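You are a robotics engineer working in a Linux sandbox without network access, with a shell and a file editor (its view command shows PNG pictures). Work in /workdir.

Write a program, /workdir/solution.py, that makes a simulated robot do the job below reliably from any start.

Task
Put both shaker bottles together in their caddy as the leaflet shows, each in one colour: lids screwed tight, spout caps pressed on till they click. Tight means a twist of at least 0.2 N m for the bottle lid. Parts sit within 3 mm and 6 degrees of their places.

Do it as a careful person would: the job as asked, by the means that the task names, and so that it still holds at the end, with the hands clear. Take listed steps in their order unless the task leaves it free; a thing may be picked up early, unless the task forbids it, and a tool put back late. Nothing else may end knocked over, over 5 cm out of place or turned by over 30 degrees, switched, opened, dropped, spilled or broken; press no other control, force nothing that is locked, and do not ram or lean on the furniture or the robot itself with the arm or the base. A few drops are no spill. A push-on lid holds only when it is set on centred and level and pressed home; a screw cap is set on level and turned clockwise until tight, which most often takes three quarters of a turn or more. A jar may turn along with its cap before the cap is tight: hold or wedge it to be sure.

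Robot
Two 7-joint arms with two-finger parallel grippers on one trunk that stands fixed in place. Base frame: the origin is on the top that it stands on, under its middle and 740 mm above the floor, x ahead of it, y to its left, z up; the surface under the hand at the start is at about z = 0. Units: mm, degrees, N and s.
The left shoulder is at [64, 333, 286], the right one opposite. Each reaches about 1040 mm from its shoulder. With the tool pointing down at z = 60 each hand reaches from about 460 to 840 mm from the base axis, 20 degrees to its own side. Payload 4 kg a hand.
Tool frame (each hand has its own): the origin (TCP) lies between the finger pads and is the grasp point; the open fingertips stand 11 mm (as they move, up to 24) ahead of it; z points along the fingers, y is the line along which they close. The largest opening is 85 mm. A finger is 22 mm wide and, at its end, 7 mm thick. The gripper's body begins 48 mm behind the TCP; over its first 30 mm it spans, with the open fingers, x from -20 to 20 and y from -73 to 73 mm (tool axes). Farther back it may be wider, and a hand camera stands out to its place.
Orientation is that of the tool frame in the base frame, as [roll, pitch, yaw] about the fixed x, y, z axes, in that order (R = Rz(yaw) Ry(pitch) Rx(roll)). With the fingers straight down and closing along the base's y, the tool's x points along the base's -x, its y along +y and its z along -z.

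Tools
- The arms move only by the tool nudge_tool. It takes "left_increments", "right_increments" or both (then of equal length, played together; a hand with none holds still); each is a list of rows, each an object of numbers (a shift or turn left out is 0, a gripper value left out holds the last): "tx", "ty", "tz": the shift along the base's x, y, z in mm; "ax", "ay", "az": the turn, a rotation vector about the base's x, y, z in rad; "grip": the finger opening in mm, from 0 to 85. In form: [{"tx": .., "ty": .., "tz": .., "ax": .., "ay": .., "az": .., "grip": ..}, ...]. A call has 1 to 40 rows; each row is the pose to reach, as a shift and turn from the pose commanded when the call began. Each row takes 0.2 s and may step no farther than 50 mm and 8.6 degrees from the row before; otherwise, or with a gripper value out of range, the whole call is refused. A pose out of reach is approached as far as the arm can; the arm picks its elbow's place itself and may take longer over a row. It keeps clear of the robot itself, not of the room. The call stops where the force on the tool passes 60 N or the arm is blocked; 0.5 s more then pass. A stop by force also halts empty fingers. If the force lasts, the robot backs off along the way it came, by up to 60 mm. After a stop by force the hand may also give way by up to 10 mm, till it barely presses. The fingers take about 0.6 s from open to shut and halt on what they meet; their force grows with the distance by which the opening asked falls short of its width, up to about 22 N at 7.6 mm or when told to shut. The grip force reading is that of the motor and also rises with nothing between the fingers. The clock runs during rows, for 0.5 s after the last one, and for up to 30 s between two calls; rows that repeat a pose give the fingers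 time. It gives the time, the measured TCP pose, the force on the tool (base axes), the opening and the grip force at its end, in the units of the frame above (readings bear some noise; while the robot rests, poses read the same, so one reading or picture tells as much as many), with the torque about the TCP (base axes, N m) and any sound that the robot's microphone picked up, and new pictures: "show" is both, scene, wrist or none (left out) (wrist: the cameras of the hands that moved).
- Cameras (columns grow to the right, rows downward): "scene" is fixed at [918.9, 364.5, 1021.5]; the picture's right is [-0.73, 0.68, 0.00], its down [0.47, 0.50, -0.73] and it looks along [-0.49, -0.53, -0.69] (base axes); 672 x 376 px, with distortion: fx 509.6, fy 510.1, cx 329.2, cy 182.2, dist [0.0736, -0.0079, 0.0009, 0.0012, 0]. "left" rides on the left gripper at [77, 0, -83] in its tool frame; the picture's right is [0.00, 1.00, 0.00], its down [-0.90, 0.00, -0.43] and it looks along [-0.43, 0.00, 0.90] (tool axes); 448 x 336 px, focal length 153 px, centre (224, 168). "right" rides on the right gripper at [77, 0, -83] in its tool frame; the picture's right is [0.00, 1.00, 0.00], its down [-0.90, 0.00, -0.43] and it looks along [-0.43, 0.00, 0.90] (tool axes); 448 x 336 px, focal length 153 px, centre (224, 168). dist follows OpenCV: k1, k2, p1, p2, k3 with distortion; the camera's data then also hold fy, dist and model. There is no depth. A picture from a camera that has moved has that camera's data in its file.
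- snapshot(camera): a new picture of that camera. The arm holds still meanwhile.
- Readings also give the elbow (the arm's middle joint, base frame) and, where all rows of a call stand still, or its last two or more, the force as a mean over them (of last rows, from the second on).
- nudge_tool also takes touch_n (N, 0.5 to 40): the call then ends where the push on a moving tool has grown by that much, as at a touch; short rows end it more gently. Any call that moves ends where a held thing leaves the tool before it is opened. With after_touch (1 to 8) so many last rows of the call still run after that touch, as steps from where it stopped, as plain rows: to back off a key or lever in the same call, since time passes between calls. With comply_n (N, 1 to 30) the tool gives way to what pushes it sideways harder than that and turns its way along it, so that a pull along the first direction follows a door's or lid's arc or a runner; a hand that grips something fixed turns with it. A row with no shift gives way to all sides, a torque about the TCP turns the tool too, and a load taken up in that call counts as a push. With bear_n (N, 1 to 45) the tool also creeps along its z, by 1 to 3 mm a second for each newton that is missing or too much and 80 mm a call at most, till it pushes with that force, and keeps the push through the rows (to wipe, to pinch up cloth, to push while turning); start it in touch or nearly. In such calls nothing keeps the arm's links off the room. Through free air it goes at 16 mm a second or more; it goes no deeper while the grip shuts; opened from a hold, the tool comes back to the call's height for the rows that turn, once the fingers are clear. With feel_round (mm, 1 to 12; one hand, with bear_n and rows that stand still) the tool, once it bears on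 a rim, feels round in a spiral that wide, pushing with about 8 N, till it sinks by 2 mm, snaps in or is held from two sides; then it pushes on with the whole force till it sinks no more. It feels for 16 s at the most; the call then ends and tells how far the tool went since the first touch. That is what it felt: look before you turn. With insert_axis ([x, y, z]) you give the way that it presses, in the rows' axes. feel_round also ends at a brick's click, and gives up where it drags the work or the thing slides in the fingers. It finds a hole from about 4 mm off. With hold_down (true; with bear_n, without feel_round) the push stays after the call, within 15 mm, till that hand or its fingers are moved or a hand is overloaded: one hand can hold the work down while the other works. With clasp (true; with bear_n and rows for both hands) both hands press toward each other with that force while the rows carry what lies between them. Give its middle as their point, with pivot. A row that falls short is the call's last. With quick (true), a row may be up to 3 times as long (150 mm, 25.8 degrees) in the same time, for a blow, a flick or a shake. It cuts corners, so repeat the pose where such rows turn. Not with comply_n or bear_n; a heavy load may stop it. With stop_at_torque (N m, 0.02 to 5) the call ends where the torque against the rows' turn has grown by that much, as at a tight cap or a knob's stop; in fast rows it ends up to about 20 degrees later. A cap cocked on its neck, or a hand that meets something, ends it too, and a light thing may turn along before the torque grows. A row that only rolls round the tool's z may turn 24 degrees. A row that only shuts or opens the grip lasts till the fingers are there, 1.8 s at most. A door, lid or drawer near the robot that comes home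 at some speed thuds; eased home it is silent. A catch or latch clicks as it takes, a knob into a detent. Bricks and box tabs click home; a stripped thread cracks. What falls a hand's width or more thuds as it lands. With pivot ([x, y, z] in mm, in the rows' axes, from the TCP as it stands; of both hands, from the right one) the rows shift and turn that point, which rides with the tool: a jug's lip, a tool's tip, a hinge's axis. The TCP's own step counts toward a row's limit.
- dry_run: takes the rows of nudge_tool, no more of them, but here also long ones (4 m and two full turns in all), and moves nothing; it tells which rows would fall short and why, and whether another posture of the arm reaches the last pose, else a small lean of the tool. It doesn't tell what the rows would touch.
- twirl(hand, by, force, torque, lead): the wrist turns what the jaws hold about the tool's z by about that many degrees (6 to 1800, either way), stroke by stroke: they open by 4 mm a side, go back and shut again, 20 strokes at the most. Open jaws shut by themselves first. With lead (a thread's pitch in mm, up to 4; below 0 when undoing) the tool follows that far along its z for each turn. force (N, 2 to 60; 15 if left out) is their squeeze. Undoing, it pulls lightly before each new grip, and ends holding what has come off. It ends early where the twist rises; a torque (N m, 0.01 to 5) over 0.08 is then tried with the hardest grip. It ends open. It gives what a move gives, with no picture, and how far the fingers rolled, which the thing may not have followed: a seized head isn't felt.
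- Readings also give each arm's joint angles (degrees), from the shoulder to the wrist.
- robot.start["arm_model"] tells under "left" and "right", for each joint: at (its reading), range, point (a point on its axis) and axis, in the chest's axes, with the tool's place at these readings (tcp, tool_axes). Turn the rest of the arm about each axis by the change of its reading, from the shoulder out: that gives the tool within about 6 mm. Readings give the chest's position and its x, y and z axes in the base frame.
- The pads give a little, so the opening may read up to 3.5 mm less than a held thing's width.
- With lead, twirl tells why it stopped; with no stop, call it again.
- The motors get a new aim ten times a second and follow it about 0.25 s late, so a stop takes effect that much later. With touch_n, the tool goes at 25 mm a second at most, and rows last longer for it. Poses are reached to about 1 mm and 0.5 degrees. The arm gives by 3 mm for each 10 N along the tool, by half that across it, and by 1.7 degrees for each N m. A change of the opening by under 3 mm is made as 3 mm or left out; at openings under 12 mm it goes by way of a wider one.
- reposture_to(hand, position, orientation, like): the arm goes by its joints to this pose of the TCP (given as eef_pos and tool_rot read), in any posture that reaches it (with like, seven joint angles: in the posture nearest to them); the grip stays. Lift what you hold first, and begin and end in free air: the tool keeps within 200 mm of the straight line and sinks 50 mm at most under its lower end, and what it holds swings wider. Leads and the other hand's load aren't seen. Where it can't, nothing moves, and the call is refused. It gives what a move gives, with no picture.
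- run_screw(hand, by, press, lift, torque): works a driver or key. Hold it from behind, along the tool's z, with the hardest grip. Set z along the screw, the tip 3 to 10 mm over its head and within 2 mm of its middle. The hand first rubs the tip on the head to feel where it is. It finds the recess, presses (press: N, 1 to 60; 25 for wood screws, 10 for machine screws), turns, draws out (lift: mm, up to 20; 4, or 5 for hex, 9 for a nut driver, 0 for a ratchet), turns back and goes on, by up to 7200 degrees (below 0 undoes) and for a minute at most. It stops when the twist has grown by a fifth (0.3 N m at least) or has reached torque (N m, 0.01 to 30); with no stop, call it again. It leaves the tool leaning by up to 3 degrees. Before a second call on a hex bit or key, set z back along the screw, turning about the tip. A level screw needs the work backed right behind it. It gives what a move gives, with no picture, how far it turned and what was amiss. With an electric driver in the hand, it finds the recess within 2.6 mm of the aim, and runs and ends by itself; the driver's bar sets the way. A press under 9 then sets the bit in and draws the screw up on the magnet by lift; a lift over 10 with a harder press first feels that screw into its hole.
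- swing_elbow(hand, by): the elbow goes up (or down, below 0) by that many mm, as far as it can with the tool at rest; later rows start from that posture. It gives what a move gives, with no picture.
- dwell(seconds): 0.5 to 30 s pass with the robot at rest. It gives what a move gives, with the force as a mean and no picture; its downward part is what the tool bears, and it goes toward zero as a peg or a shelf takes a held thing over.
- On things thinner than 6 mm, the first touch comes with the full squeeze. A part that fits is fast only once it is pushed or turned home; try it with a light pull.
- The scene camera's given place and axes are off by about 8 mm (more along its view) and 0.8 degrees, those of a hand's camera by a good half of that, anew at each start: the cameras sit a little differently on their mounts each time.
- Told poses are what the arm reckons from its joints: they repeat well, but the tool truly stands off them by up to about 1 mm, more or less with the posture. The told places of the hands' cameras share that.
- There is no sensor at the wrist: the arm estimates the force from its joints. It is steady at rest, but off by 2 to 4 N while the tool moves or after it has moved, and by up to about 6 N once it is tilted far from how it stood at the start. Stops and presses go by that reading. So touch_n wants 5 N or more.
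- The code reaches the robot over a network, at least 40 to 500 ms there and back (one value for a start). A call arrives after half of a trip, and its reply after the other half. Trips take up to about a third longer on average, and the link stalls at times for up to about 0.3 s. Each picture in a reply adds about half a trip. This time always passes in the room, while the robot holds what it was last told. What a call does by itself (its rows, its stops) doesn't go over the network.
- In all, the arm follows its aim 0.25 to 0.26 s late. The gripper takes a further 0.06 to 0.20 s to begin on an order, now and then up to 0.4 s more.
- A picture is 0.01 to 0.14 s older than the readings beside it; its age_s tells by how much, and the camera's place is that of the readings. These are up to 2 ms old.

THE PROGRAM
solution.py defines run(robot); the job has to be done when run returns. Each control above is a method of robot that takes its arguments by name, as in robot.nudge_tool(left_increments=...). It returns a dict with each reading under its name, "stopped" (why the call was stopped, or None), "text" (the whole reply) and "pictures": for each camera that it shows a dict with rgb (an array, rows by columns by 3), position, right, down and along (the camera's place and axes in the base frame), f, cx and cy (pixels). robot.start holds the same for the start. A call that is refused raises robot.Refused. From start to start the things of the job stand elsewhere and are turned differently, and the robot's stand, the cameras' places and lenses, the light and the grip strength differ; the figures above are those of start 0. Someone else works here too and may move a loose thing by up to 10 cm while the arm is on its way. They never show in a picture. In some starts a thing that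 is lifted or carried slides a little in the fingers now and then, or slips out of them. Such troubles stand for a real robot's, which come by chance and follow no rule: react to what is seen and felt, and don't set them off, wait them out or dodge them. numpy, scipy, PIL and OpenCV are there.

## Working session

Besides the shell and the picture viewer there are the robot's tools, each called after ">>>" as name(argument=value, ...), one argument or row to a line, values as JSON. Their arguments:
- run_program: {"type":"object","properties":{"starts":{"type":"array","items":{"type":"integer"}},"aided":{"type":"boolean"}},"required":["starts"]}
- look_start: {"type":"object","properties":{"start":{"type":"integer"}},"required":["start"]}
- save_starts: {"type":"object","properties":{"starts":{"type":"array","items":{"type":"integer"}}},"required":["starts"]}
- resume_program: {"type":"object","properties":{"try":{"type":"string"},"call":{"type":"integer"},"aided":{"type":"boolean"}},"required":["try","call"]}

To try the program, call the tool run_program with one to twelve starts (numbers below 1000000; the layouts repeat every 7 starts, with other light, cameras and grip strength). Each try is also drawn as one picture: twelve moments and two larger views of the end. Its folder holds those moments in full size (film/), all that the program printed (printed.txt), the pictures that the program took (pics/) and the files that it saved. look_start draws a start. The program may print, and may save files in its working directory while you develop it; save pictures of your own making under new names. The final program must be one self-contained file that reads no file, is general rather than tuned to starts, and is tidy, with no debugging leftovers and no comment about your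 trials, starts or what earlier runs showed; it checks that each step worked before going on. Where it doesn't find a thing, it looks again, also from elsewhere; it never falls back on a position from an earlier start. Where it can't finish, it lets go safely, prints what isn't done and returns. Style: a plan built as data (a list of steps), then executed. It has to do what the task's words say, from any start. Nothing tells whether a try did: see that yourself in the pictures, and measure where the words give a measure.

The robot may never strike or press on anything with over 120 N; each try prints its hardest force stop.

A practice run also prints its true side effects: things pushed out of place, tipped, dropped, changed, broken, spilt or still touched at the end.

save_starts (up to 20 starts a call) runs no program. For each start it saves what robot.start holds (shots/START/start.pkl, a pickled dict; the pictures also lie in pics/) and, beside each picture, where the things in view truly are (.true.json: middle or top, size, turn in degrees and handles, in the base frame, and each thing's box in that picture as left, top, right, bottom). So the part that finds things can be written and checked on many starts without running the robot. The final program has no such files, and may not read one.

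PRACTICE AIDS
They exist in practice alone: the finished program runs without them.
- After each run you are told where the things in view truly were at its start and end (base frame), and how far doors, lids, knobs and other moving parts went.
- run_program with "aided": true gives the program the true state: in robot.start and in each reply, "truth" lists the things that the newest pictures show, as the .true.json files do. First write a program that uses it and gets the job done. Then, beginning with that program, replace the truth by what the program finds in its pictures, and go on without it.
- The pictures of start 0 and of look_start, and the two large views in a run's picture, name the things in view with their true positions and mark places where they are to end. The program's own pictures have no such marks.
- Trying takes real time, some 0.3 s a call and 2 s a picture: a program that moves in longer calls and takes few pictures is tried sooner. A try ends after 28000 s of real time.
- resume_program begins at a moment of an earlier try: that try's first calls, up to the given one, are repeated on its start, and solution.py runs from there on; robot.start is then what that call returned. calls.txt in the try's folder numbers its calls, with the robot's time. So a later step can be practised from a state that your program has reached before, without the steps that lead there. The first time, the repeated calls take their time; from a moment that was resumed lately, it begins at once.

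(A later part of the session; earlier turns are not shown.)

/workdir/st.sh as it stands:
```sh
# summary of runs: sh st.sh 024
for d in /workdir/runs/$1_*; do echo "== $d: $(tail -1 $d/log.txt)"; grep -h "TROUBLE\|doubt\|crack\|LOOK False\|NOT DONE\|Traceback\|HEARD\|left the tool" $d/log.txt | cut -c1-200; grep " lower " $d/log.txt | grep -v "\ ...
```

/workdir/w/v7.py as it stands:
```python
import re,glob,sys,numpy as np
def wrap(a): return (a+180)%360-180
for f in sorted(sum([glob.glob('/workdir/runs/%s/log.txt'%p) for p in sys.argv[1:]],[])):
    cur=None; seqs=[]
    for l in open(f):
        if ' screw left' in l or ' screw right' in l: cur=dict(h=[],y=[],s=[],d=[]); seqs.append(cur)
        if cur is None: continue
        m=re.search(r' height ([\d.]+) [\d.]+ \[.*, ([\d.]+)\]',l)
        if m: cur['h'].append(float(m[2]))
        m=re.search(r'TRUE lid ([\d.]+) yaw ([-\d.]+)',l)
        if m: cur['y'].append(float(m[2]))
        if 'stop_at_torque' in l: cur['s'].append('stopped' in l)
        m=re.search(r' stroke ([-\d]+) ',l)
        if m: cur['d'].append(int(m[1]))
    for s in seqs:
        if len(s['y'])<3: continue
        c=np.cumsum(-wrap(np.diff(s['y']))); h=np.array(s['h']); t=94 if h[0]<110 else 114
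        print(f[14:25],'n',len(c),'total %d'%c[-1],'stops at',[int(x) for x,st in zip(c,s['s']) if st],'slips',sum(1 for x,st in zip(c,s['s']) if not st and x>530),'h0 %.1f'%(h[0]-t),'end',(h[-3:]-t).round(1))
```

>>> run_program(
  starts=[65,62,58,66,67,68,69,70,71,72,73,79],
  aided=true,
)

```text
start 65: the program ran to its end; ended at 1094 s after 601 calls; force stops 0; side effects: none; picture: runs/031_start65/film.png
truly, at the start (base frame, mm): bottle caddy middle [205.0, -377.0, 17.0], turned -94.0 degrees; shaker bottle middle [229.0, -118.0, 62.0], turned -90.0 degrees; mixing ball middle [119.0, -118.0, 18.0], turned -90.0 degrees; strainer grid middle [161.0, -660.0, 17.0], turned -96.0 degrees; shaker bottle middle [229.0, -28.0, 52.0], turned -90.0 degrees; strainer grid middle [151.0, -750.0, 17.0], turned -96.0 degrees; bottle lid middle [235.0, -759.0, 22.0], turned -96.0 degrees; spout cap middle [76.0, -741.0, 12.0], turned -96.0 degrees; bottle lid middle [245.0, -670.0, 22.0], turned -96.0 degrees; spout cap middle [86.0, -652.0, 12.0], turned -96.0 degrees; bottle lid tray middle [166.0, -706.0, 8.0], turned -96.0 degrees; shaker leaflet middle [479.0, -355.0, 133.0], turned -85.0 degrees; napkin middle [351.0, 257.0, 18.0], its own corners [[315.0, 211.0, 1.0], [265.0, 279.0, 15.0], [380.0, 358.0, 1.0], [467.0, 148.0, 1.0]], 32% lying open
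truly, at the end (base frame, mm): bottle caddy middle [207.0, -378.0, 17.0], turned -94.0 degrees; shaker bottle middle [210.0, -328.0, 68.0], turned -108.0 degrees; mixing ball middle [206.0, -435.0, 29.0], turned 157.0 degrees; shaker bottle middle [204.0, -429.0, 58.0], turned 172.0 degrees; bottle lid middle [210.0, -328.0, 132.0], turned 158.0 degrees; spout cap middle [210.0, -328.0, 148.0], turned -7.0 degrees; bottle lid middle [204.0, -429.0, 112.0], turned 104.0 degrees; spout cap middle [204.0, -429.0, 128.0], turned -51.0 degrees; napkin middle [351.0, 257.0, 18.0], its own corners [[315.0, 211.0, 1.0], [265.0, 279.0, 15.0], [380.0, 358.0, 1.0], [467.0, 148.0, 1.0]], 32% lying open; bottle lid tray middle [166.0, -706.0, 8.0], turned -96.0 degrees
DONE

start 62: the program ran to its end; ended at 1073 s after 690 calls; force stops 0; side effects: none; picture: runs/031_start62/film.png
truly, at the start (base frame, mm): bottle caddy middle [200.0, -351.0, 17.0], turned 77.0 degrees; shaker bottle middle [172.0, -599.0, 62.0], turned 91.0 degrees; mixing ball middle [282.0, -597.0, 18.0], turned 91.0 degrees; strainer grid middle [262.0, -57.0, 17.0], turned 100.0 degrees; shaker bottle middle [173.0, -689.0, 52.0], turned 91.0 degrees; mixing ball middle [283.0, -687.0, 18.0], turned 91.0 degrees; strainer grid middle [247.0, 32.0, 17.0], turned 100.0 degrees; bottle lid middle [163.0, 17.0, 22.0], turned 100.0 degrees; spout cap middle [321.0, 45.0, 12.0], turned 100.0 degrees; bottle lid middle [179.0, -72.0, 22.0], turned 100.0 degrees; spout cap middle [336.0, -44.0, 12.0], turned 100.0 degrees; bottle tray middle [222.0, -643.0, 8.0], turned 91.0 degrees; bottle lid tray middle [245.0, -14.0, 8.0], turned 100.0 degrees; napkin middle [49.0, -957.0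, 18.0], its own corners [[85.0, -911.0, 1.0], [134.0, -979.0, 15.0], [20.0, -1058.0, 1.0], [-67.0, -847.0, 1.0]], 32% lying open
truly, at the end (base frame, mm): bottle caddy middle [202.0, -352.0, 17.0], turned 77.0 degrees; shaker bottle middle [192.0, -401.0, 68.0], turned 119.0 degrees; strainer grid middle [191.0, -401.0, 125.0], turned 12.0 degrees; shaker bottle middle [213.0, -304.0, 58.0], turned -180.0 degrees; bottle lid middle [192.0, -401.0, 132.0], turned 159.0 degrees; spout cap middle [192.0, -401.0, 148.0], turned 10.0 degrees; bottle lid middle [213.0, -304.0, 112.0], turned -86.0 degrees; spout cap middle [213.0, -304.0, 128.0], turned 89.0 degrees; bottle tray middle [222.0, -643.0, 8.0], turned 91.0 degrees; napkin middle [49.0, -957.0, 18.0], its own corners [[85.0, -911.0, 1.0], [134.0, -979.0, 15.0], [20.0, -1058.0, 1.0], [-67.0, -847.0, 1.0]], 32% lying open
Mishap: no clear way for the left arm
Mishap: no clear way for the left arm
Mishap: no clear way for the left arm
Mishap: no clear way for the left arm
DONE

start 58: the program ran to its end; ended at 988 s after 615 calls; force stops 0; side effects: none; picture: runs/031_start58/film.png
truly, at the start (base frame, mm): bottle caddy middle [205.0, -378.0, 17.0], turned -94.0 degrees; shaker bottle middle [229.0, -118.0, 62.0], turned -90.0 degrees; mixing ball middle [119.0, -118.0, 18.0], turned -90.0 degrees; strainer grid middle [161.0, -660.0, 17.0], turned -96.0 degrees; shaker bottle middle [229.0, -28.0, 52.0], turned -90.0 degrees; mixing ball middle [119.0, -28.0, 18.0], turned -90.0 degrees; strainer grid middle [151.0, -750.0, 17.0], turned -96.0 degrees; bottle lid middle [235.0, -759.0, 22.0], turned -96.0 degrees; spout cap middle [76.0, -741.0, 12.0], turned -96.0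 degrees; bottle lid middle [245.0, -670.0, 22.0], turned -96.0 degrees; spout cap middle [86.0, -652.0, 12.0], turned -96.0 degrees; bottle lid tray middle [166.0, -706.0, 8.0], turned -96.0 degrees; shaker leaflet middle [479.0, -355.0, 133.0], turned -85.0 degrees
truly, at the end (base frame, mm): bottle caddy middle [206.0, -378.0, 17.0], turned -94.0 degrees; shaker bottle middle [209.0, -328.0, 68.0], turned -108.0 degrees; mixing ball middle [202.0, -429.0, 29.0], turned 173.0 degrees; shaker bottle middle [204.0, -427.0, 58.0], turned 170.0 degrees; bottle lid middle [209.0, -328.0, 132.0], turned 154.0 degrees; spout cap middle [209.0, -328.0, 148.0], turned -7.0 degrees; bottle lid middle [204.0, -427.0, 112.0], turned 104.0 degrees; spout cap middle [204.0, -427.0, 128.0], turned -37.0 degrees; napkin middle [351.0, 257.0, 18.0], its own corners [[315.0, 211.0, 1.0], [266.0, 279.0, 15.0], [380.0, 358.0, 1.0], [467.0, 147.0, 1.0]], 32% lying open; bottle lid tray middle [166.0, -706.0, 8.0], turned -96.0 degrees
DONE

start 66: the program ran to its end; ended at 941 s after 593 calls; force stops 0; side effects: none; picture: runs/031_start66/film.png
truly, at the start (base frame, mm): bottle caddy middle [222.0, -382.0, 17.0], turned 127.0 degrees; shaker bottle middle [180.0, -595.0, 62.0], turned 90.0 degrees; mixing ball middle [290.0, -595.0, 18.0], turned 90.0 degrees; strainer grid middle [237.0, -48.0, 17.0], turned 103.0 degrees; shaker bottle middle [180.0, -685.0, 52.0], turned 90.0 degrees; mixing ball middle [290.0, -685.0, 18.0], turned 90.0 degrees; strainer grid middle [218.0, 39.0, 17.0], turned 103.0 degrees; bottle lid middle [135.0, 21.0, 22.0], turned 103.0 degrees; spout cap middle [291.0, 56.0, 12.0], turned 103.0 degrees; bottle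 lid middle [155.0, -67.0, 22.0], turned 103.0 degrees; spout cap middle [311.0, -32.0, 12.0], turned 103.0 degrees; bottle tray middle [230.0, -640.0, 8.0], turned 90.0 degrees; napkin middle [49.0, -957.0, 18.0], its own corners [[84.0, -911.0, 1.0], [134.0, -979.0, 15.0], [20.0, -1058.0, 1.0], [-68.0, -847.0, 1.0]], 32% lying open
truly, at the end (base frame, mm): bottle caddy middle [222.0, -381.0, 17.0], turned 127.0 degrees; shaker bottle middle [252.0, -422.0, 68.0], turned 121.0 degrees; mixing ball middle [190.0, -347.0, 29.0], turned 128.0 degrees; strainer grid middle [252.0, -422.0, 125.0], turned 12.0 degrees; shaker bottle middle [191.0, -341.0, 58.0], turned 151.0 degrees; strainer grid middle [191.0, -341.0, 105.0], turned 15.0 degrees; bottle lid middle [252.0, -422.0, 132.0], turned -180.0 degrees; spout cap middle [252.0, -422.0, 148.0], turned 12.0 degrees; bottle lid middle [191.0, -341.0, 112.0], turned -165.0 degrees; spout cap middle [191.0, -341.0, 128.0], turned 42.0 degrees; bottle tray middle [230.0, -640.0, 8.0], turned 90.0 degrees; napkin middle [49.0, -957.0, 18.0], its own corners [[84.0, -911.0, 1.0], [134.0, -979.0, 15.0], [20.0, -1058.0, 1.0], [-68.0, -847.0, 1.0]], 32% lying open
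DONE

start 67: the program ran to its end; ended at 1056 s after 623 calls; force stops 0; side effects: none; picture: runs/031_start67/film.png
truly, at the start (base frame, mm): bottle caddy middle [195.0, -352.0, 17.0], turned 99.0 degrees; shaker bottle middle [172.0, -587.0, 62.0], turned 93.0 degrees; mixing ball middle [282.0, -582.0, 18.0], turned 93.0 degrees; strainer grid middle [227.0, -61.0, 17.0], turned 87.0 degrees; shaker bottle middle [176.0, -677.0, 52.0], turned 93.0 degrees; mixing ball middle [286.0, -672.0, 18.0], turned 93.0 degrees; strainer grid middle [232.0, 29.0, 17.0], turned 87.0 degrees; bottle lid middle [147.0, 33.0, 22.0], turned 87.0 degrees; spout cap middle [307.0, 24.0, 12.0], turned 87.0 degrees; bottle lid middle [143.0, -57.0, 22.0], turned 87.0 degrees; spout cap middle [302.0, -65.0, 12.0], turned 87.0 degrees; bottle tray middle [224.0, -629.0, 8.0], turned 93.0 degrees; napkin middle [49.0, -957.0, 18.0], its own corners [[84.0, -911.0, 1.0], [134.0, -979.0, 15.0], [20.0, -1058.0, 1.0], [-68.0, -847.0, 1.0]], 32% lying open; bottle lid tray middle [220.0, -16.0, 8.0], turned 87.0 degrees
truly, at the end (base frame, mm): bottle caddy middle [195.0, -353.0, 17.0], turned 99.0 degrees; shaker bottle middle [204.0, -403.0, 68.0], turned 134.0 degrees; strainer grid middle [204.0, -403.0, 125.0], turned -7.0 degrees; shaker bottle middle [186.0, -304.0, 58.0], turned -178.0 degrees; mixing ball middle [184.0, -297.0, 29.0], turned 163.0 degrees; bottle lid middle [204.0, -403.0, 132.0], turned 159.0 degrees; spout cap middle [204.0, -403.0, 148.0], turned 26.0 degrees; bottle lid middle [186.0, -304.0, 112.0], turned -66.0 degrees; spout cap middle [186.0, -304.0, 128.0], turned 71.0 degrees; bottle tray middle [224.0, -629.0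, 8.0], turned 93.0 degrees; napkin middle [49.0, -957.0, 18.0], its own corners [[84.0, -911.0, 1.0], [134.0, -979.0, 15.0], [20.0, -1058.0, 1.0], [-68.0, -847.0, 1.0]], 32% lying open
Mishap: the teal cap has slipped out of the fingers
DONE

start 68: the program ran to its end; ended at 943 s after 599 calls; force stops 0; side effects: none; picture: runs/031_start68/film.png
truly, at the start (base frame, mm): bottle caddy middle [214.0, -319.0, 17.0], turned 102.0 degrees; shaker bottle middle [230.0, -545.0, 62.0], turned 90.0 degrees; mixing ball middle [340.0, -545.0, 18.0], turned 90.0 degrees; strainer grid middle [293.0, 5.0, 17.0], turned 90.0 degrees; shaker bottle middle [230.0, -635.0, 52.0], turned 90.0 degrees; mixing ball middle [340.0, -635.0, 18.0], turned 90.0 degrees; strainer grid middle [293.0, 95.0, 17.0], turned 90.0 degrees; bottle lid middle [208.0, 94.0, 22.0], turned 90.0 degrees; spout cap middle [368.0, 95.0, 12.0], turned 90.0 degrees; bottle lid middle [208.0, 4.0, 22.0], turned 90.0 degrees; spout cap middle [368.0, 5.0, 12.0], turned 90.0 degrees; bottle tray middle [280.0, -590.0, 8.0], turned 90.0 degrees; bottle lid tray middle [283.0, 50.0, 8.0], turned 90.0 degrees
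truly, at the end (base frame, mm): bottle caddy middle [215.0, -320.0, 17.0], turned 103.0 degrees; shaker bottle middle [227.0, -369.0, 68.0], turned 132.0 degrees; mixing ball middle [196.0, -276.0, 29.0], turned 147.0 degrees; shaker bottle middle [203.0, -272.0, 58.0], turned 172.0 degrees; bottle lid middle [227.0, -369.0, 132.0], turned 176.0 degrees; spout cap middle [227.0, -369.0, 148.0], turned 15.0 degrees; bottle lid middle [203.0, -272.0, 112.0], turned -112.0 degrees; spout cap middle [203.0, -272.0, 128.0], turned 60.0 degrees; napkin middle [99.0, -907.0, 18.0], its own corners [[134.0, -861.0, 1.0], [184.0, -929.0, 15.0], [70.0, -1008.0, 1.0], [-18.0, -797.0, 1.0]], 32% lying open; bottle tray middle [280.0, -590.0, 8.0], turned 90.0 degrees
DONE

start 69: the program ran to its end; ended at 1035 s after 634 calls; force stops 0; side effects: none; picture: runs/031_start69/film.png
truly, at the start (base frame, mm): bottle caddy middle [200.0, -351.0, 17.0], turned 77.0 degrees; shaker bottle middle [172.0, -599.0, 62.0], turned 91.0 degrees; mixing ball middle [282.0, -597.0, 18.0], turned 91.0 degrees; strainer grid middle [262.0, -57.0, 17.0], turned 100.0 degrees; shaker bottle middle [173.0, -689.0, 52.0], turned 91.0 degrees; mixing ball middle [283.0, -687.0, 18.0], turned 91.0 degrees; strainer grid middle [247.0, 32.0, 17.0], turned 100.0 degrees; bottle lid middle [163.0, 17.0, 22.0], turned 100.0 degrees; spout cap middle [321.0, 44.0, 12.0], turned 100.0 degrees; bottle lid middle [179.0, -72.0, 22.0], turned 100.0 degrees; spout cap middle [336.0, -44.0, 12.0], turned 100.0 degrees; bottle lid tray middle [245.0, -15.0, 8.0], turned 100.0 degrees; bottle tray middle [222.0, -643.0, 8.0], turned 91.0 degrees
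truly, at the end (base frame, mm): bottle caddy middle [203.0, -349.0, 17.0], turned 77.0 degrees; shaker bottle middle [192.0, -398.0, 68.0], turned 134.0 degrees; mixing ball middle [209.0, -308.0, 29.0], turned 140.0 degrees; shaker bottle middle [213.0, -300.0, 58.0], turned 175.0 degrees; bottle lid middle [192.0, -398.0, 132.0], turned 172.0 degrees; spout cap middle [192.0, -398.0, 148.0], turned 10.0 degrees; bottle lid middle [213.0, -300.0, 112.0], turned -90.0 degrees; spout cap middle [213.0, -300.0, 128.0], turned 85.0 degrees; bottle tray middle [222.0, -643.0, 8.0], turned 91.0 degrees; napkin middle [49.0, -957.0, 18.0], its own corners [[84.0, -911.0, 1.0], [134.0, -979.0, 15.0], [20.0, -1058.0, 1.0], [-68.0, -847.0, 1.0]], 32% lying open
DONE

start 70: the program ran to its end; ended at 1083 s after 612 calls; force stops 0; side effects: none; picture: runs/031_start70/film.png
truly, at the start (base frame, mm): bottle caddy middle [205.0, -308.0, 17.0], turned 98.0 degrees; shaker bottle middle [180.0, -595.0, 62.0], turned 90.0 degrees; mixing ball middle [290.0, -595.0, 18.0], turned 90.0 degrees; strainer grid middle [240.0, -57.0, 17.0], turned 87.0 degrees; shaker bottle middle [180.0, -685.0, 52.0], turned 90.0 degrees; mixing ball middle [290.0, -685.0, 18.0], turned 90.0 degrees; strainer grid middle [244.0, 33.0, 17.0], turned 87.0 degrees; bottle lid middle [159.0, 37.0, 22.0], turned 87.0 degrees; spout cap middle [319.0, 30.0, 12.0], turned 87.0 degrees; bottle lid middle [155.0, -53.0, 22.0], turned 87.0 degrees; spout cap middle [315.0, -60.0, 12.0], turned 87.0 degrees; bottle lid tray middle [232.0, -12.0, 8.0], turned 87.0 degrees; bottle tray middle [230.0, -640.0, 8.0], turned 90.0 degrees; napkin middle [49.0, -957.0, 18.0],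 its own corners [[84.0, -911.0, 1.0], [134.0, -979.0, 15.0], [20.0, -1058.0, 1.0], [-68.0, -847.0, 1.0]], 32% lying open
truly, at the end (base frame, mm): bottle caddy middle [205.0, -308.0, 17.0], turned 98.0 degrees; shaker bottle middle [212.0, -357.0, 68.0], turned 149.0 degrees; mixing ball middle [197.0, -267.0, 29.0], turned 162.0 degrees; shaker bottle middle [197.0, -259.0, 58.0], turned -168.0 degrees; bottle lid middle [212.0, -357.0, 132.0], turned 176.0 degrees; spout cap middle [212.0, -357.0, 148.0], turned 28.0 degrees; bottle lid middle [197.0, -259.0, 112.0], turned -92.0 degrees; spout cap middle [197.0, -259.0, 128.0], turned 72.0 degrees; bottle tray middle [230.0, -640.0, 8.0], turned 90.0 degrees; napkin middle [49.0, -957.0, 18.0], its own corners [[84.0, -911.0, 1.0], [134.0, -979.0, 15.0], [20.0, -1058.0, 1.0], [-68.0, -847.0, 1.0]], 32% lying open
DONE

start 71: the program ran to its end; ended at 1086 s after 603 calls; force stops 0; side effects: none; picture: runs/031_start71/film.png
truly, at the start (base frame, mm): bottle caddy middle [206.0, -323.0, 17.0], turned 103.0 degrees; shaker bottle middle [180.0, -595.0, 62.0], turned 90.0 degrees; mixing ball middle [290.0, -595.0, 18.0], turned 90.0 degrees; strainer grid middle [219.0, -52.0, 17.0], turned 91.0 degrees; shaker bottle middle [180.0, -685.0, 52.0], turned 90.0 degrees; mixing ball middle [290.0, -685.0, 18.0], turned 90.0 degrees; strainer grid middle [217.0, 38.0, 17.0], turned 91.0 degrees; bottle lid middle [132.0, 37.0, 22.0], turned 91.0 degrees; spout cap middle [292.0, 40.0, 12.0], turned 91.0 degrees; bottle lid middle [134.0, -53.0, 22.0], turned 91.0 degrees; spout cap middle [294.0, -50.0, 12.0], turned 91.0 degrees; bottle tray middle [230.0, -640.0, 8.0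], turned 90.0 degrees; napkin middle [49.0, -957.0, 18.0], its own corners [[84.0, -911.0, 1.0], [134.0, -979.0, 15.0], [20.0, -1058.0, 1.0], [-68.0, -847.0, 1.0]], 32% lying open
truly, at the end (base frame, mm): bottle caddy middle [207.0, -323.0, 17.0], turned 102.0 degrees; shaker bottle middle [219.0, -373.0, 68.0], turned 133.0 degrees; mixing ball middle [201.0, -282.0, 29.0], turned 173.0 degrees; shaker bottle middle [196.0, -275.0, 58.0], turned 176.0 degrees; bottle lid middle [219.0, -373.0, 132.0], turned -178.0 degrees; spout cap middle [219.0, -373.0, 148.0], turned 16.0 degrees; bottle lid middle [196.0, -275.0, 112.0], turned -92.0 degrees; spout cap middle [196.0, -275.0, 128.0], turned 62.0 degrees; bottle tray middle [230.0, -640.0, 8.0], turned 90.0 degrees; napkin middle [49.0, -957.0, 18.0], its own corners [[84.0, -911.0, 1.0], [134.0, -979.0, 15.0], [20.0, -1058.0, 1.0], [-68.0, -847.0, 1.0]], 32% lying open
DONE

start 72: the program ran to its end; ended at 987 s after 627 calls; force stops 0; side effects: none; picture: runs/031_start72/film.png
truly, at the start (base frame, mm): bottle caddy middle [205.0, -378.0, 17.0], turned -94.0 degrees; shaker bottle middle [229.0, -118.0, 62.0], turned -90.0 degrees; mixing ball middle [119.0, -118.0, 18.0], turned -90.0 degrees; strainer grid middle [161.0, -660.0, 17.0], turned -96.0 degrees; shaker bottle middle [229.0, -28.0, 52.0], turned -90.0 degrees; strainer grid middle [151.0, -750.0, 17.0], turned -96.0 degrees; bottle lid middle [235.0, -759.0, 22.0], turned -96.0 degrees; spout cap middle [76.0, -741.0, 12.0], turned -96.0 degrees; bottle lid middle [245.0, -670.0, 22.0], turned -96.0 degrees; spout cap middle [86.0, -652.0, 12.0], turned -96.0 degrees; shaker leaflet middle [479.0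, -355.0, 133.0], turned -85.0 degrees; bottle tray middle [179.0, -73.0, 8.0], turned -90.0 degrees; napkin middle [351.0, 257.0, 18.0], its own corners [[315.0, 211.0, 1.0], [266.0, 279.0, 15.0], [380.0, 358.0, 1.0], [467.0, 147.0, 1.0]], 32% lying open
truly, at the end (base frame, mm): bottle caddy middle [205.0, -377.0, 17.0], turned -93.0 degrees; shaker bottle middle [208.0, -327.0, 68.0], turned -109.0 degrees; mixing ball middle [197.0, -430.0, 29.0], turned 147.0 degrees; shaker bottle middle [203.0, -427.0, 58.0], turned 142.0 degrees; bottle lid middle [208.0, -327.0, 132.0], turned 162.0 degrees; spout cap middle [208.0, -327.0, 148.0], turned -7.0 degrees; bottle lid middle [203.0, -427.0, 112.0], turned 97.0 degrees; spout cap middle [203.0, -427.0, 128.0], turned -51.0 degrees; napkin middle [351.0, 257.0, 18.0], its own corners [[315.0, 211.0, 1.0], [266.0, 279.0, 15.0], [380.0, 358.0, 1.0], [467.0, 147.0, 1.0]], 32% lying open; bottle lid tray middle [166.0, -706.0, 8.0], turned -96.0 degrees
Mishap: the yellow bottle has slipped out of the fingers
DONE

start 73: the program ran to its end; ended at 1017 s after 658 calls; force stops 0; side effects: none; picture: runs/031_start73/film.png
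truly, at the start (base frame, mm): bottle caddy middle [222.0, -382.0, 17.0], turned 127.0 degrees; shaker bottle middle [180.0, -595.0, 62.0], turned 90.0 degrees; mixing ball middle [290.0, -595.0, 18.0], turned 90.0 degrees; strainer grid middle [237.0, -48.0, 17.0], turned 103.0 degrees; shaker bottle middle [180.0, -685.0, 52.0], turned 90.0 degrees; mixing ball middle [290.0, -685.0, 18.0], turned 90.0 degrees; strainer grid middle [218.0, 40.0, 17.0], turned 103.0 degrees; bottle lid middle [135.0, 21.0, 22.0], turned 103.0 degrees; spout cap middle [291.0, 56.0, 12.0], turned 103.0 degrees; bottle lid middle [155.0, -67.0, 22.0], turned 103.0 degrees; spout cap middle [311.0, -32.0, 12.0], turned 103.0 degrees; bottle lid tray middle [218.0, -7.0, 8.0], turned 103.0 degrees; bottle tray middle [230.0, -640.0, 8.0], turned 90.0 degrees; napkin middle [49.0, -957.0, 18.0], its own corners [[85.0, -911.0, 1.0], [134.0, -979.0, 15.0], [20.0, -1058.0, 1.0], [-67.0, -847.0, 1.0]], 32% lying open
truly, at the end (base frame, mm): bottle caddy middle [222.0, -382.0, 17.0], turned 127.0 degrees; shaker bottle middle [254.0, -423.0, 68.0], turned 130.0 degrees; mixing ball middle [197.0, -345.0, 29.0], turned 127.0 degrees; strainer grid middle [253.0, -422.0, 125.0], turned -3.0 degrees; shaker bottle middle [192.0, -343.0, 58.0], turned 149.0 degrees; bottle lid middle [254.0, -423.0, 132.0], turned 163.0 degrees; spout cap middle [254.0, -423.0, 148.0], turned 16.0 degrees; bottle lid middle [192.0, -343.0, 112.0], turned -158.0 degrees; spout cap middle [192.0, -343.0, 128.0], turned 42.0 degrees; bottle tray middle [230.0, -639.0, 8.0], turned 90.0 degrees; napkin middle [49.0, -957.0, 18.0], its own corners [[85.0, -911.0, 1.0], [134.0, -979.0, 15.0], [20.0, -1058.0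, 1.0], [-67.0, -847.0, 1.0]], 32% lying open
Mishap: the teal bottle lies askew in the fingers
DONE

start 79: the program ran to its end; ended at 987 s after 625 calls; force stops 0; side effects: none; picture: runs/031_start79/film.png
truly, at the start (base frame, mm): bottle caddy middle [205.0, -378.0, 17.0], turned -94.0 degrees; shaker bottle middle [229.0, -118.0, 62.0], turned -90.0 degrees; strainer grid middle [161.0, -660.0, 17.0], turned -96.0 degrees; shaker bottle middle [229.0, -28.0, 52.0], turned -90.0 degrees; mixing ball middle [119.0, -28.0, 18.0], turned -90.0 degrees; strainer grid middle [151.0, -750.0, 17.0], turned -96.0 degrees; bottle lid middle [235.0, -759.0, 22.0], turned -96.0 degrees; spout cap middle [76.0, -741.0, 12.0], turned -96.0 degrees; bottle lid middle [245.0, -670.0, 22.0], turned -96.0 degrees; spout cap middle [86.0, -652.0, 12.0], turned -96.0 degrees; bottle lid tray middle [166.0, -706.0, 8.0], turned -96.0 degrees; shaker leaflet middle [479.0, -355.0, 133.0], turned -85.0 degrees; napkin middle [351.0, 257.0, 18.0], its own corners [[315.0, 211.0, 1.0], [266.0, 279.0, 15.0], [380.0, 358.0, 1.0], [467.0, 147.0, 1.0]], 32% lying open
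truly, at the end (base frame, mm): bottle caddy middle [204.0, -377.0, 17.0], turned -94.0 degrees; shaker bottle middle [206.0, -327.0, 68.0], turned -110.0 degrees; shaker bottle middle [201.0, -428.0, 58.0], turned 172.0 degrees; mixing ball middle [200.0, -435.0, 29.0], turned 156.0 degrees; bottle lid middle [206.0, -327.0, 132.0], turned 138.0 degrees; spout cap middle [206.0, -327.0, 148.0], turned -7.0 degrees; bottle lid middle [201.0, -428.0, 112.0], turned 101.0 degrees; spout cap middle [201.0, -428.0, 128.0], turned -51.0 degrees; napkin middle [351.0, 257.0, 18.0], its own corners [[315.0, 211.0, 1.0], [266.0, 279.0, 15.0], [380.0, 358.0, 1.0], [467.0, 147.0, 1.0]], 32% lying open; bottle lid tray middle [166.0, -706.0, 8.0], turned -96.0 degrees
DONE
```

```bash
cd /workdir; sh st.sh 031 2>&1 | cut -c1-170; cd w; python v7.py '031_*'
```

```text
== /workdir/runs/031_start58:  987.5 #615 real time 1481 cpu 36
== /workdir/runs/031_start62: 1072.6 #690 real time 1757 cpu 50
 799.5 #518 TROUBLE no clear way for the left arm
 813.2 #525 TROUBLE no clear way for the left arm
 826.4 #533 TROUBLE no clear way for the left arm
 838.7 #541 TROUBLE no clear way for the left arm
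 276.3 #165 found yellow grid 0.68 [218.  -28.1   4. ] [0. 0. 1.]
== /workdir/runs/031_start65: 1093.4 #601 real time 1638 cpu 37
== /workdir/runs/031_start66:  940.6 #593 real time 1378 cpu 36
 583.4 #353 found teal lid 0.72 [166.9 -39.3   4. ] [0. 0. 1.]
== /workdir/runs/031_start67: 1056.0 #623 real time 1530 cpu 38
 971.1 #572    . nud r 28 [346.4, -272.2, 195.1] [13.  8.] F [1.6, 0.4, -0.4] w 0.0 q [ 24  12  14 116  -2  60   4]  stopped in row 19 (right hand): the held thing left t
 971.1 #572 TROUBLE the teal cap has slipped out of the fingers
 993.1 #582 found teal cap 0.86 [ 350.  -243.4   -0.1] [ 0. -0.  1.]
== /workdir/runs/031_start68:  943.0 #597 real time 1526 cpu 39
== /workdir/runs/031_start69: 1035.1 #634 real time 1508 cpu 37
 179.9 #89 lower yellow bottle [1.  0.8 0. ] short 17.9
 187.0 #95 lower yellow bottle [-0.2  1.3  0. ] short 16.8
 195.5 #101 lower yellow bottle [-1.2  0.5  0. ] short -1.8
== /workdir/runs/031_start70: 1083.1 #612 real time 1653 cpu 38
== /workdir/runs/031_start71: 1086.2 #603 real time 1562 cpu 38
== /workdir/runs/031_start72:  987.1 #626 real time 1524 cpu 38
 149.9 #68    . nud r 8 [228.7, -27.5, 190.2] [60. 15.] F [-1.2, -0.5, 0.3] w 18.9 q [ 59  24  -2 101   0  70  -1]  stopped in row 7 (right hand): the held thing left the
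 149.9 #68 TROUBLE the yellow bottle has slipped out of the fingers
 171.3 #79 found yellow bottle 0.7 [230.2 -30.9   4.4] [-0.  0.  1.]
== /workdir/runs/031_start73: 1016.8 #658 real time 1483 cpu 37
 239.2 #147 TROUBLE the teal bottle lies askew in the fingers
 209.7 #119 lower teal bottle [1.  0.8 0. ] short 25.8
 215.1 #124 lower teal bottle [-0.2  1.3  0. ] short 25.7
 219.4 #128 lower teal bottle [-1.2  0.5  0. ] short 25.6
 223.8 #132 lower teal bottle [-1.  -0.8  0. ] short 25.6
 230.1 #138 lower teal bottle [ 0.2 -1.3  0. ] short 26.2
 234.4 #142 lower teal bottle [ 1.2 -0.5  0. ] short 26.2
 132.6 #62 found yellow bottle 0.59 [ 239.5 -646.7    4. ] [0. 0. 1.]
 264.4 #161 found teal bottle 0.67 [ 191.8 -640.5    4.6] [-0. -0.  1.]
== /workdir/runs/031_start79:  987.2 #625 real time 1492 cpu 37
 645.4 #399 found teal lid 0.68 [ 259.4 -705.1    4. ] [0. 0. 1.]
031_start58 n 16 total 549 stops at [545, 549] slips 1 h0 5.3 end [-0.7  0.1  0.1]
031_start58 n 16 total 545 stops at [543, 545] slips 1 h0 5.3 end [-0.1  0.  -0.2]
031_start62 n 16 total 542 stops at [540, 542] slips 1 h0 6.0 end [-0.3 -0.7 -0.5]
031_start62 n 15 total 542 stops at [541, 542] slips 0 h0 5.5 end [-0.4 -0.5 -0.4]
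031_start62 n 4 total 12 stops at [11, 12] slips 0 h0 -0.3 end [-0.3 -0.2  0.1]
031_start65 n 15 total 548 stops at [546, 548] slips 0 h0 6.1 end [-0.4 -1.4 -1.3]
031_start65 n 15 total 542 stops at [541, 542] slips 0 h0 6.8 end [0.8 0.8 0.4]
031_start66 n 15 total 552 stops at [551, 552] slips 0 h0 5.3 end [-1.1 -0.8 -1.1]
031_start66 n 15 total 553 stops at [548, 553] slips 0 h0 5.2 end [ 0.  -0.3 -0.3]
031_start67 n 15 total 544 stops at [542, 544] slips 0 h0 5.8 end [-0.4 -0.3 -0.1]
031_start67 n 15 total 543 stops at [541, 543] slips 0 h0 4.7 end [-1.2 -1.2 -1.2]
031_start68 n 15 total 543 stops at [541, 543] slips 0 h0 6.1 end [0.  0.8 0.9]
031_start68 n 15 total 544 stops at [543, 544] slips 0 h0 5.6 end [ 0.3  0.  -0.2]
031_start69 n 15 total 546 stops at [542, 546] slips 0 h0 5.2 end [-0.8 -1.2 -0.9]
031_start69 n 16 total 544 stops at [541, 544] slips 1 h0 5.6 end [-0.1 -0.5 -0.3]
031_start70 n 15 total 542 stops at [541, 542] slips 0 h0 5.9 end [ 0.4 -0.5  0.1]
031_start70 n 17 total 542 stops at [540, 542] slips 2 h0 5.7 end [-0.3 -0.3 -0.5]
031_start71 n 15 total 544 stops at [541, 544] slips 0 h0 5.8 end [1.  1.  0.6]
031_start71 n 15 total 539 stops at [541, 539] slips 0 h0 5.6 end [-0.4 -0.6 -0.7]
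031_start72 n 15 total 556 stops at [544, 556] slips 0 h0 5.9 end [0.2 0.5 0.2]
031_start72 n 16 total 542 stops at [541, 542] slips 1 h0 5.5 end [0.  0.2 0.3]
031_start73 n 15 total 542 stops at [540, 542] slips 0 h0 5.9 end [-0.  -0.1 -0.2]
031_start73 n 15 total 557 stops at [544, 557] slips 0 h0 5.3 end [0.2 0.1 0.2]
031_start79 n 15 total 550 stops at [545, 550] slips 0 h0 5.6 end [ 0.  -0.1 -0.1]
031_start79 n 15 total 544 stops at [542, 544] slips 0 h0 5.8 end [0.7 0.7 0.8]
```

```bash
cd /workdir; grep -n -B14 -A8 "TROUBLE" runs/031_start62/log.txt | cut -c1-200 | head -120
```

```text
641- 787.2 #508 height 0.76 0.74 [189.8, -400.0, 113.54]
642- 787.2 #508 TRUE lid 114.5 yaw 173.0 tilt 0
643- 788.3 #509    . nud l 2 [190.0, -397.5, 136.9] [270. -15.] F [-0.5, 1.0, -1.7] w 72.4 q [77 58 -6 46  2 62 10]   
644- 789.9 #510    . nud l 2 [190.0, -397.5, 136.9] [270. -15.] F [-0.3, 1.0, -1.8] w 59.8 q [77 58 -6 46  2 62 10]   
645- 792.2 #511    . nud l 8 [192.1, -397.9, 137.4] [246. -15.] F [-0.8, -0.2, -0.4] w 58.3 q [ 72  61 -14  40   3  67  36] {'stop_at_torque': 0.75} stopped in row 7 (left hand): the torque grew by th
646- 792.2 #511 stroke 24 [ 0.  -0.1 -0. ] [-0.6  0.2 -0.3] [-0.8 -0.2 -0.4]
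647- 793.5 #512    . nud l 2 [192.0, -397.9, 137.5] [246. -15.] F [-0.8, 0.2, -0.4] w 72.7 q [ 72  61 -14  40   3  67  36]   
648- 795.1 #513    . nud l 5 [190.3, -397.8, 136.9] [270. -15.] F [-1.9, 0.0, 0.3] w 72.7 q [76 58 -6 46  3 61 10]   
649- 795.1 #514 height 0.78 0.74 [190.36, -401.03, 113.62]
650- 795.1 #514 TRUE lid 114.5 yaw 172.0 tilt 0
651- 796.4 #515    . nud l 3 [189.9, -398.0, 162.9] [270. -15.] F [-0.8, -0.1, -1.4] w 72.7 q [77 57 -6 44  3 65 10]   
652- 797.5 #516    . nud l 3 [189.1, -396.5, 196.2] [-90. -15.] F [-1.6, 0.5, -0.9] w 72.7 q [77 56 -6 40  3 70 10]   
653- 798.7 #517    . nud r 2 [187.3, -408.8, 79.9] [ 67. -78.] F [-0.8, 0.7, 0.0] w 79.6 q [-112   73  -31  118   -4   66  150]   
654- 799.5 #518    . swi l 0 [189.2, -396.4, 195.9] [-90. -15.] F [-1.7, 0.5, -1.0] w 72.7 q [77 56 -6 40  2 70 10]   ['left hand out of reach, approached as far as the arm can: row 1']
655: 799.5 #518 TROUBLE no clear way for the left arm
656- 800.7 #519    . nud l 2 [189.2, -396.4, 195.9] [-90. -15.] F [-1.4, 0.5, -1.0] w 85.3 q [77 56 -6 40  2 70 10]   
657- 803.0 #520    . nud l 9 [189.5, -396.7, 275.8] [-90. -15.] F [-0.8, -0.2, -1.8] w 85.3 q [78 57 -6 23  2 86 10]   
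658- 803.9 #521    . swi l 0 [189.6, -396.7, 276.1] [-90. -15.] F [-0.6, -0.2, -1.8] w 85.3 q [78 57 -6 23  2 86 10]   ['left hand out of reach, approached as far as the arm can: row 1']
659- 805.0 #522    . nud r 2 [187.3, -408.8, 79.8] [ 67. -78.] F [-0.7, 0.6, -0.1] w 85.3 q [-112   73  -31  118   -4   66  150]   
660- 807.6 #523    . nud r 10 [187.1, -408.8, 160.1] [ 67. -78.] F [-1.2, 0.7, 0.4] w 85.3 q [-114   62  -37  122   -8   72  148]   
661- 809.4 #524    . swi r 0 [187.2, -408.8, 159.9] [ 67. -78.] F [-1.9, -0.6, 1.1] w 85.3 q [-94  54  -8 123 -21  79 172]   ['right hand out of reach, approached as far as the arm can: row 1']
662- 809.4 #524 STEP 8 screw teal lid
663- 809.4 #524 screw right (np.float64(70.0), np.float64(-78.0)) -30 [ 187.4 -408.2   79.7] turner 250 -15
664- 813.2 #525    . swi l 0 [189.6, -396.7, 276.0] [-90. -15.] F [-0.8, -0.1, -1.6] w 85.3 q [78 57 -6 23  2 86 10]   ['left hand out of reach, approached as far as the arm can: row 1']
665: 813.2 #525 TROUBLE no clear way for the left arm
666- 814.2 #526    . nud l 2 [189.6, -396.7, 276.0] [-90. -15.] F [-0.8, -0.1, -1.5] w 85.3 q [78 57 -6 23  2 86 10]   
667- 815.8 #527    . nud l 10 [188.5, -396.2, 314.4] [-90. -15.] F [-0.8, 0.0, -0.3] w 85.3 q [ 79  63  -3   2   0 100  10]   ['left hand out of reach, approached as far as the arm can: row 5 (row 5: 
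668- 816.8 #528    . nud l 6 [189.3, -393.6, 321.6] [-90. -15.] F [-0.5, -0.7, -0.9] w 85.3 q [ 79  62  -2   2   0 101  10]   ['left hand out of reach, approached as far as the arm can: row 2 (row 2: 
669- 817.5 #529    . nud l 5 [189.2, -393.2, 326.1] [-90. -16.] F [-0.5, -0.8, -0.9] w 85.3 q [ 79  62  -2   1   0 101  10]   ['left hand out of reach, approached as far as the arm can: row 1 (row 1: 
670- 818.5 #530    . nud r 2 [187.1, -408.9, 159.8] [ 67. -78.] F [-1.8, -0.6, 1.1] w 85.3 q [-94  54  -8 123 -21  79 172]   
671- 821.1 #531    . nud r 10 [187.3, -408.5, 239.5] [ 67. -78.] F [0.3, -0.2, -0.6] w 85.3 q [-107   44  -26  123  -19   86  158]   
672- 822.6 #532    . swi r 0 [187.4, -408.4, 239.5] [ 67. -78.] F [0.4, 0.6, 0.4] w 85.3 q [-92  41  -5 124 -23  91 171]   ['right hand out of reach, approached as far as the arm can: row 1']
673- 822.6 #532 STEP 8 screw teal lid
674- 822.6 #532 screw right (np.float64(80.0), np.float64(-85.0)) -30 [ 188.7 -408.7   78.7] turner 50 29
675- 826.4 #533    . swi l 0 [189.2, -393.3, 325.8] [-90. -16.] F [-0.6, -0.9, -1.0] w 85.3 q [ 79  62  -2   1   0 101  10]   ['left hand out of reach, approached as far as the arm can: row 1']
676: 826.4 #533 TROUBLE no clear way for the left arm
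677- 827.4 #534    . nud l 2 [189.2, -393.3, 325.8] [-90. -16.] F [-0.5, -0.8, -1.0] w 85.3 q [ 79  62  -2   1   0 101  10]   
678- 828.4 #535    . nud l 10 [189.1, -391.6, 333.4] [-90. -16.] F [-0.9, -1.2, -2.1] w 85.3 q [ 78  61  -2   2   0 101  10]   ['left hand out of reach, approached as far as the arm can: row 2 (row 2:
679- 829.5 #536    . nud l 9 [187.6, -390.0, 342.1] [-90. -16.] F [-2.0, 0.8, -2.6] w 85.3 q [ 79  60  -1   2  -2 101  10]   ['left hand out of reach, approached as far as the arm can: row 2 (row 2: j
680- 830.2 #537    . nud l 8 [187.6, -388.6, 344.9] [-90. -17.] F [-1.6, 0.4, -1.9] w 85.3 q [ 79  61  -1   1  -2 102  10]   ['left hand out of reach, approached as far as the arm can: row 1 (row 1: j
681- 831.2 #538    . nud r 2 [187.3, -408.4, 239.4] [ 67. -78.] F [0.4, 0.5, 0.4] w 85.3 q [-92  41  -5 124 -23  91 171]   
682- 833.6 #539    . nud r 9 [186.9, -408.9, 320.6] [ 67. -78.] F [-2.1, 1.5, -0.6] w 85.3 q [-104   30  -20  121  -24  102  158]   
683- 834.9 #540    . swi r 0 [187.0, -408.7, 320.4] [ 67. -78.] F [-1.7, 1.5, -1.1] w 85.3 q [-93  29  -5 121 -24 105 165]   ['right hand out of reach, approached as far as the arm can: row 1']
684- 834.9 #540 STEP 8 screw teal lid
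685- 834.9 #540 screw right (np.float64(70.0), np.float64(-78.0)) -30 [ 187.4 -408.2   87.7] turner 250 -15
686- 838.7 #541    . swi l 0 [187.6, -388.6, 345.3] [-90. -17.] F [-1.4, 0.3, -1.9] w 85.3 q [ 79  60  -1   1  -2 102  10]   ['left hand out of reach, approached as far as the arm can: row 1']
687: 838.7 #541 TROUBLE no clear way for the left arm
688- 839.7 #542    . nud l 2 [187.6, -388.6, 345.3] [-90. -17.] F [-1.6, 0.4, -2.0] w 85.3 q [ 79  60  -1   1  -2 102  10]   
689- 840.8 #543    . nud l 10 [187.6, -387.4, 353.3] [-90. -17.] F [-0.8, 1.2, -1.5] w 85.3 q [ 79  60  -1   2  -2 102  10]   ['left hand out of reach, approached as far as the arm can: row 2 (row 2: 
690- 841.9 #544    . nud l 9 [187.2, -385.0, 360.9] [-90. -17.] F [-1.8, 0.6, -1.1] w 85.3 q [ 78  59  -1   1  -2 102  10]   ['left hand out of reach, approached as far as the arm can: row 2 (row 2: j
691- 842.6 #545    . nud l 8 [187.2, -383.7, 365.1] [-90. -18.] F [-1.8, 0.4, -1.6] w 85.3 q [ 78  59  -1   1  -2 103  10]   ['left hand out of reach, approached as far as the arm can: row 1 (row 1: j
692- 843.7 #546    . nud r 2 [186.9, -408.8, 320.4] [ 67. -78.] F [-1.8, 1.4, -1.1] w 85.3 q [-93  29  -6 121 -24 105 165]   
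693- 846.3 #547    . nud r 10 [196.2, -417.0, 375.1] [ 65. -74.] F [1.4, 5.1, -19.2] w 83.5 q [-109   21  -26  116  -28  110  153]   
694- 847.6 #548    . nud r 4 [199.7, -418.3, 378.1] [ 65. -74.] F [-1.5, 1.0, 0.0] w 85.3 q [-115   22  -34  116  -28  108  149]  stopped in row 4 (right hand): the arm was blocked (hand on the other 
695- 847.6 #548 STEP 8 screw teal lid
```

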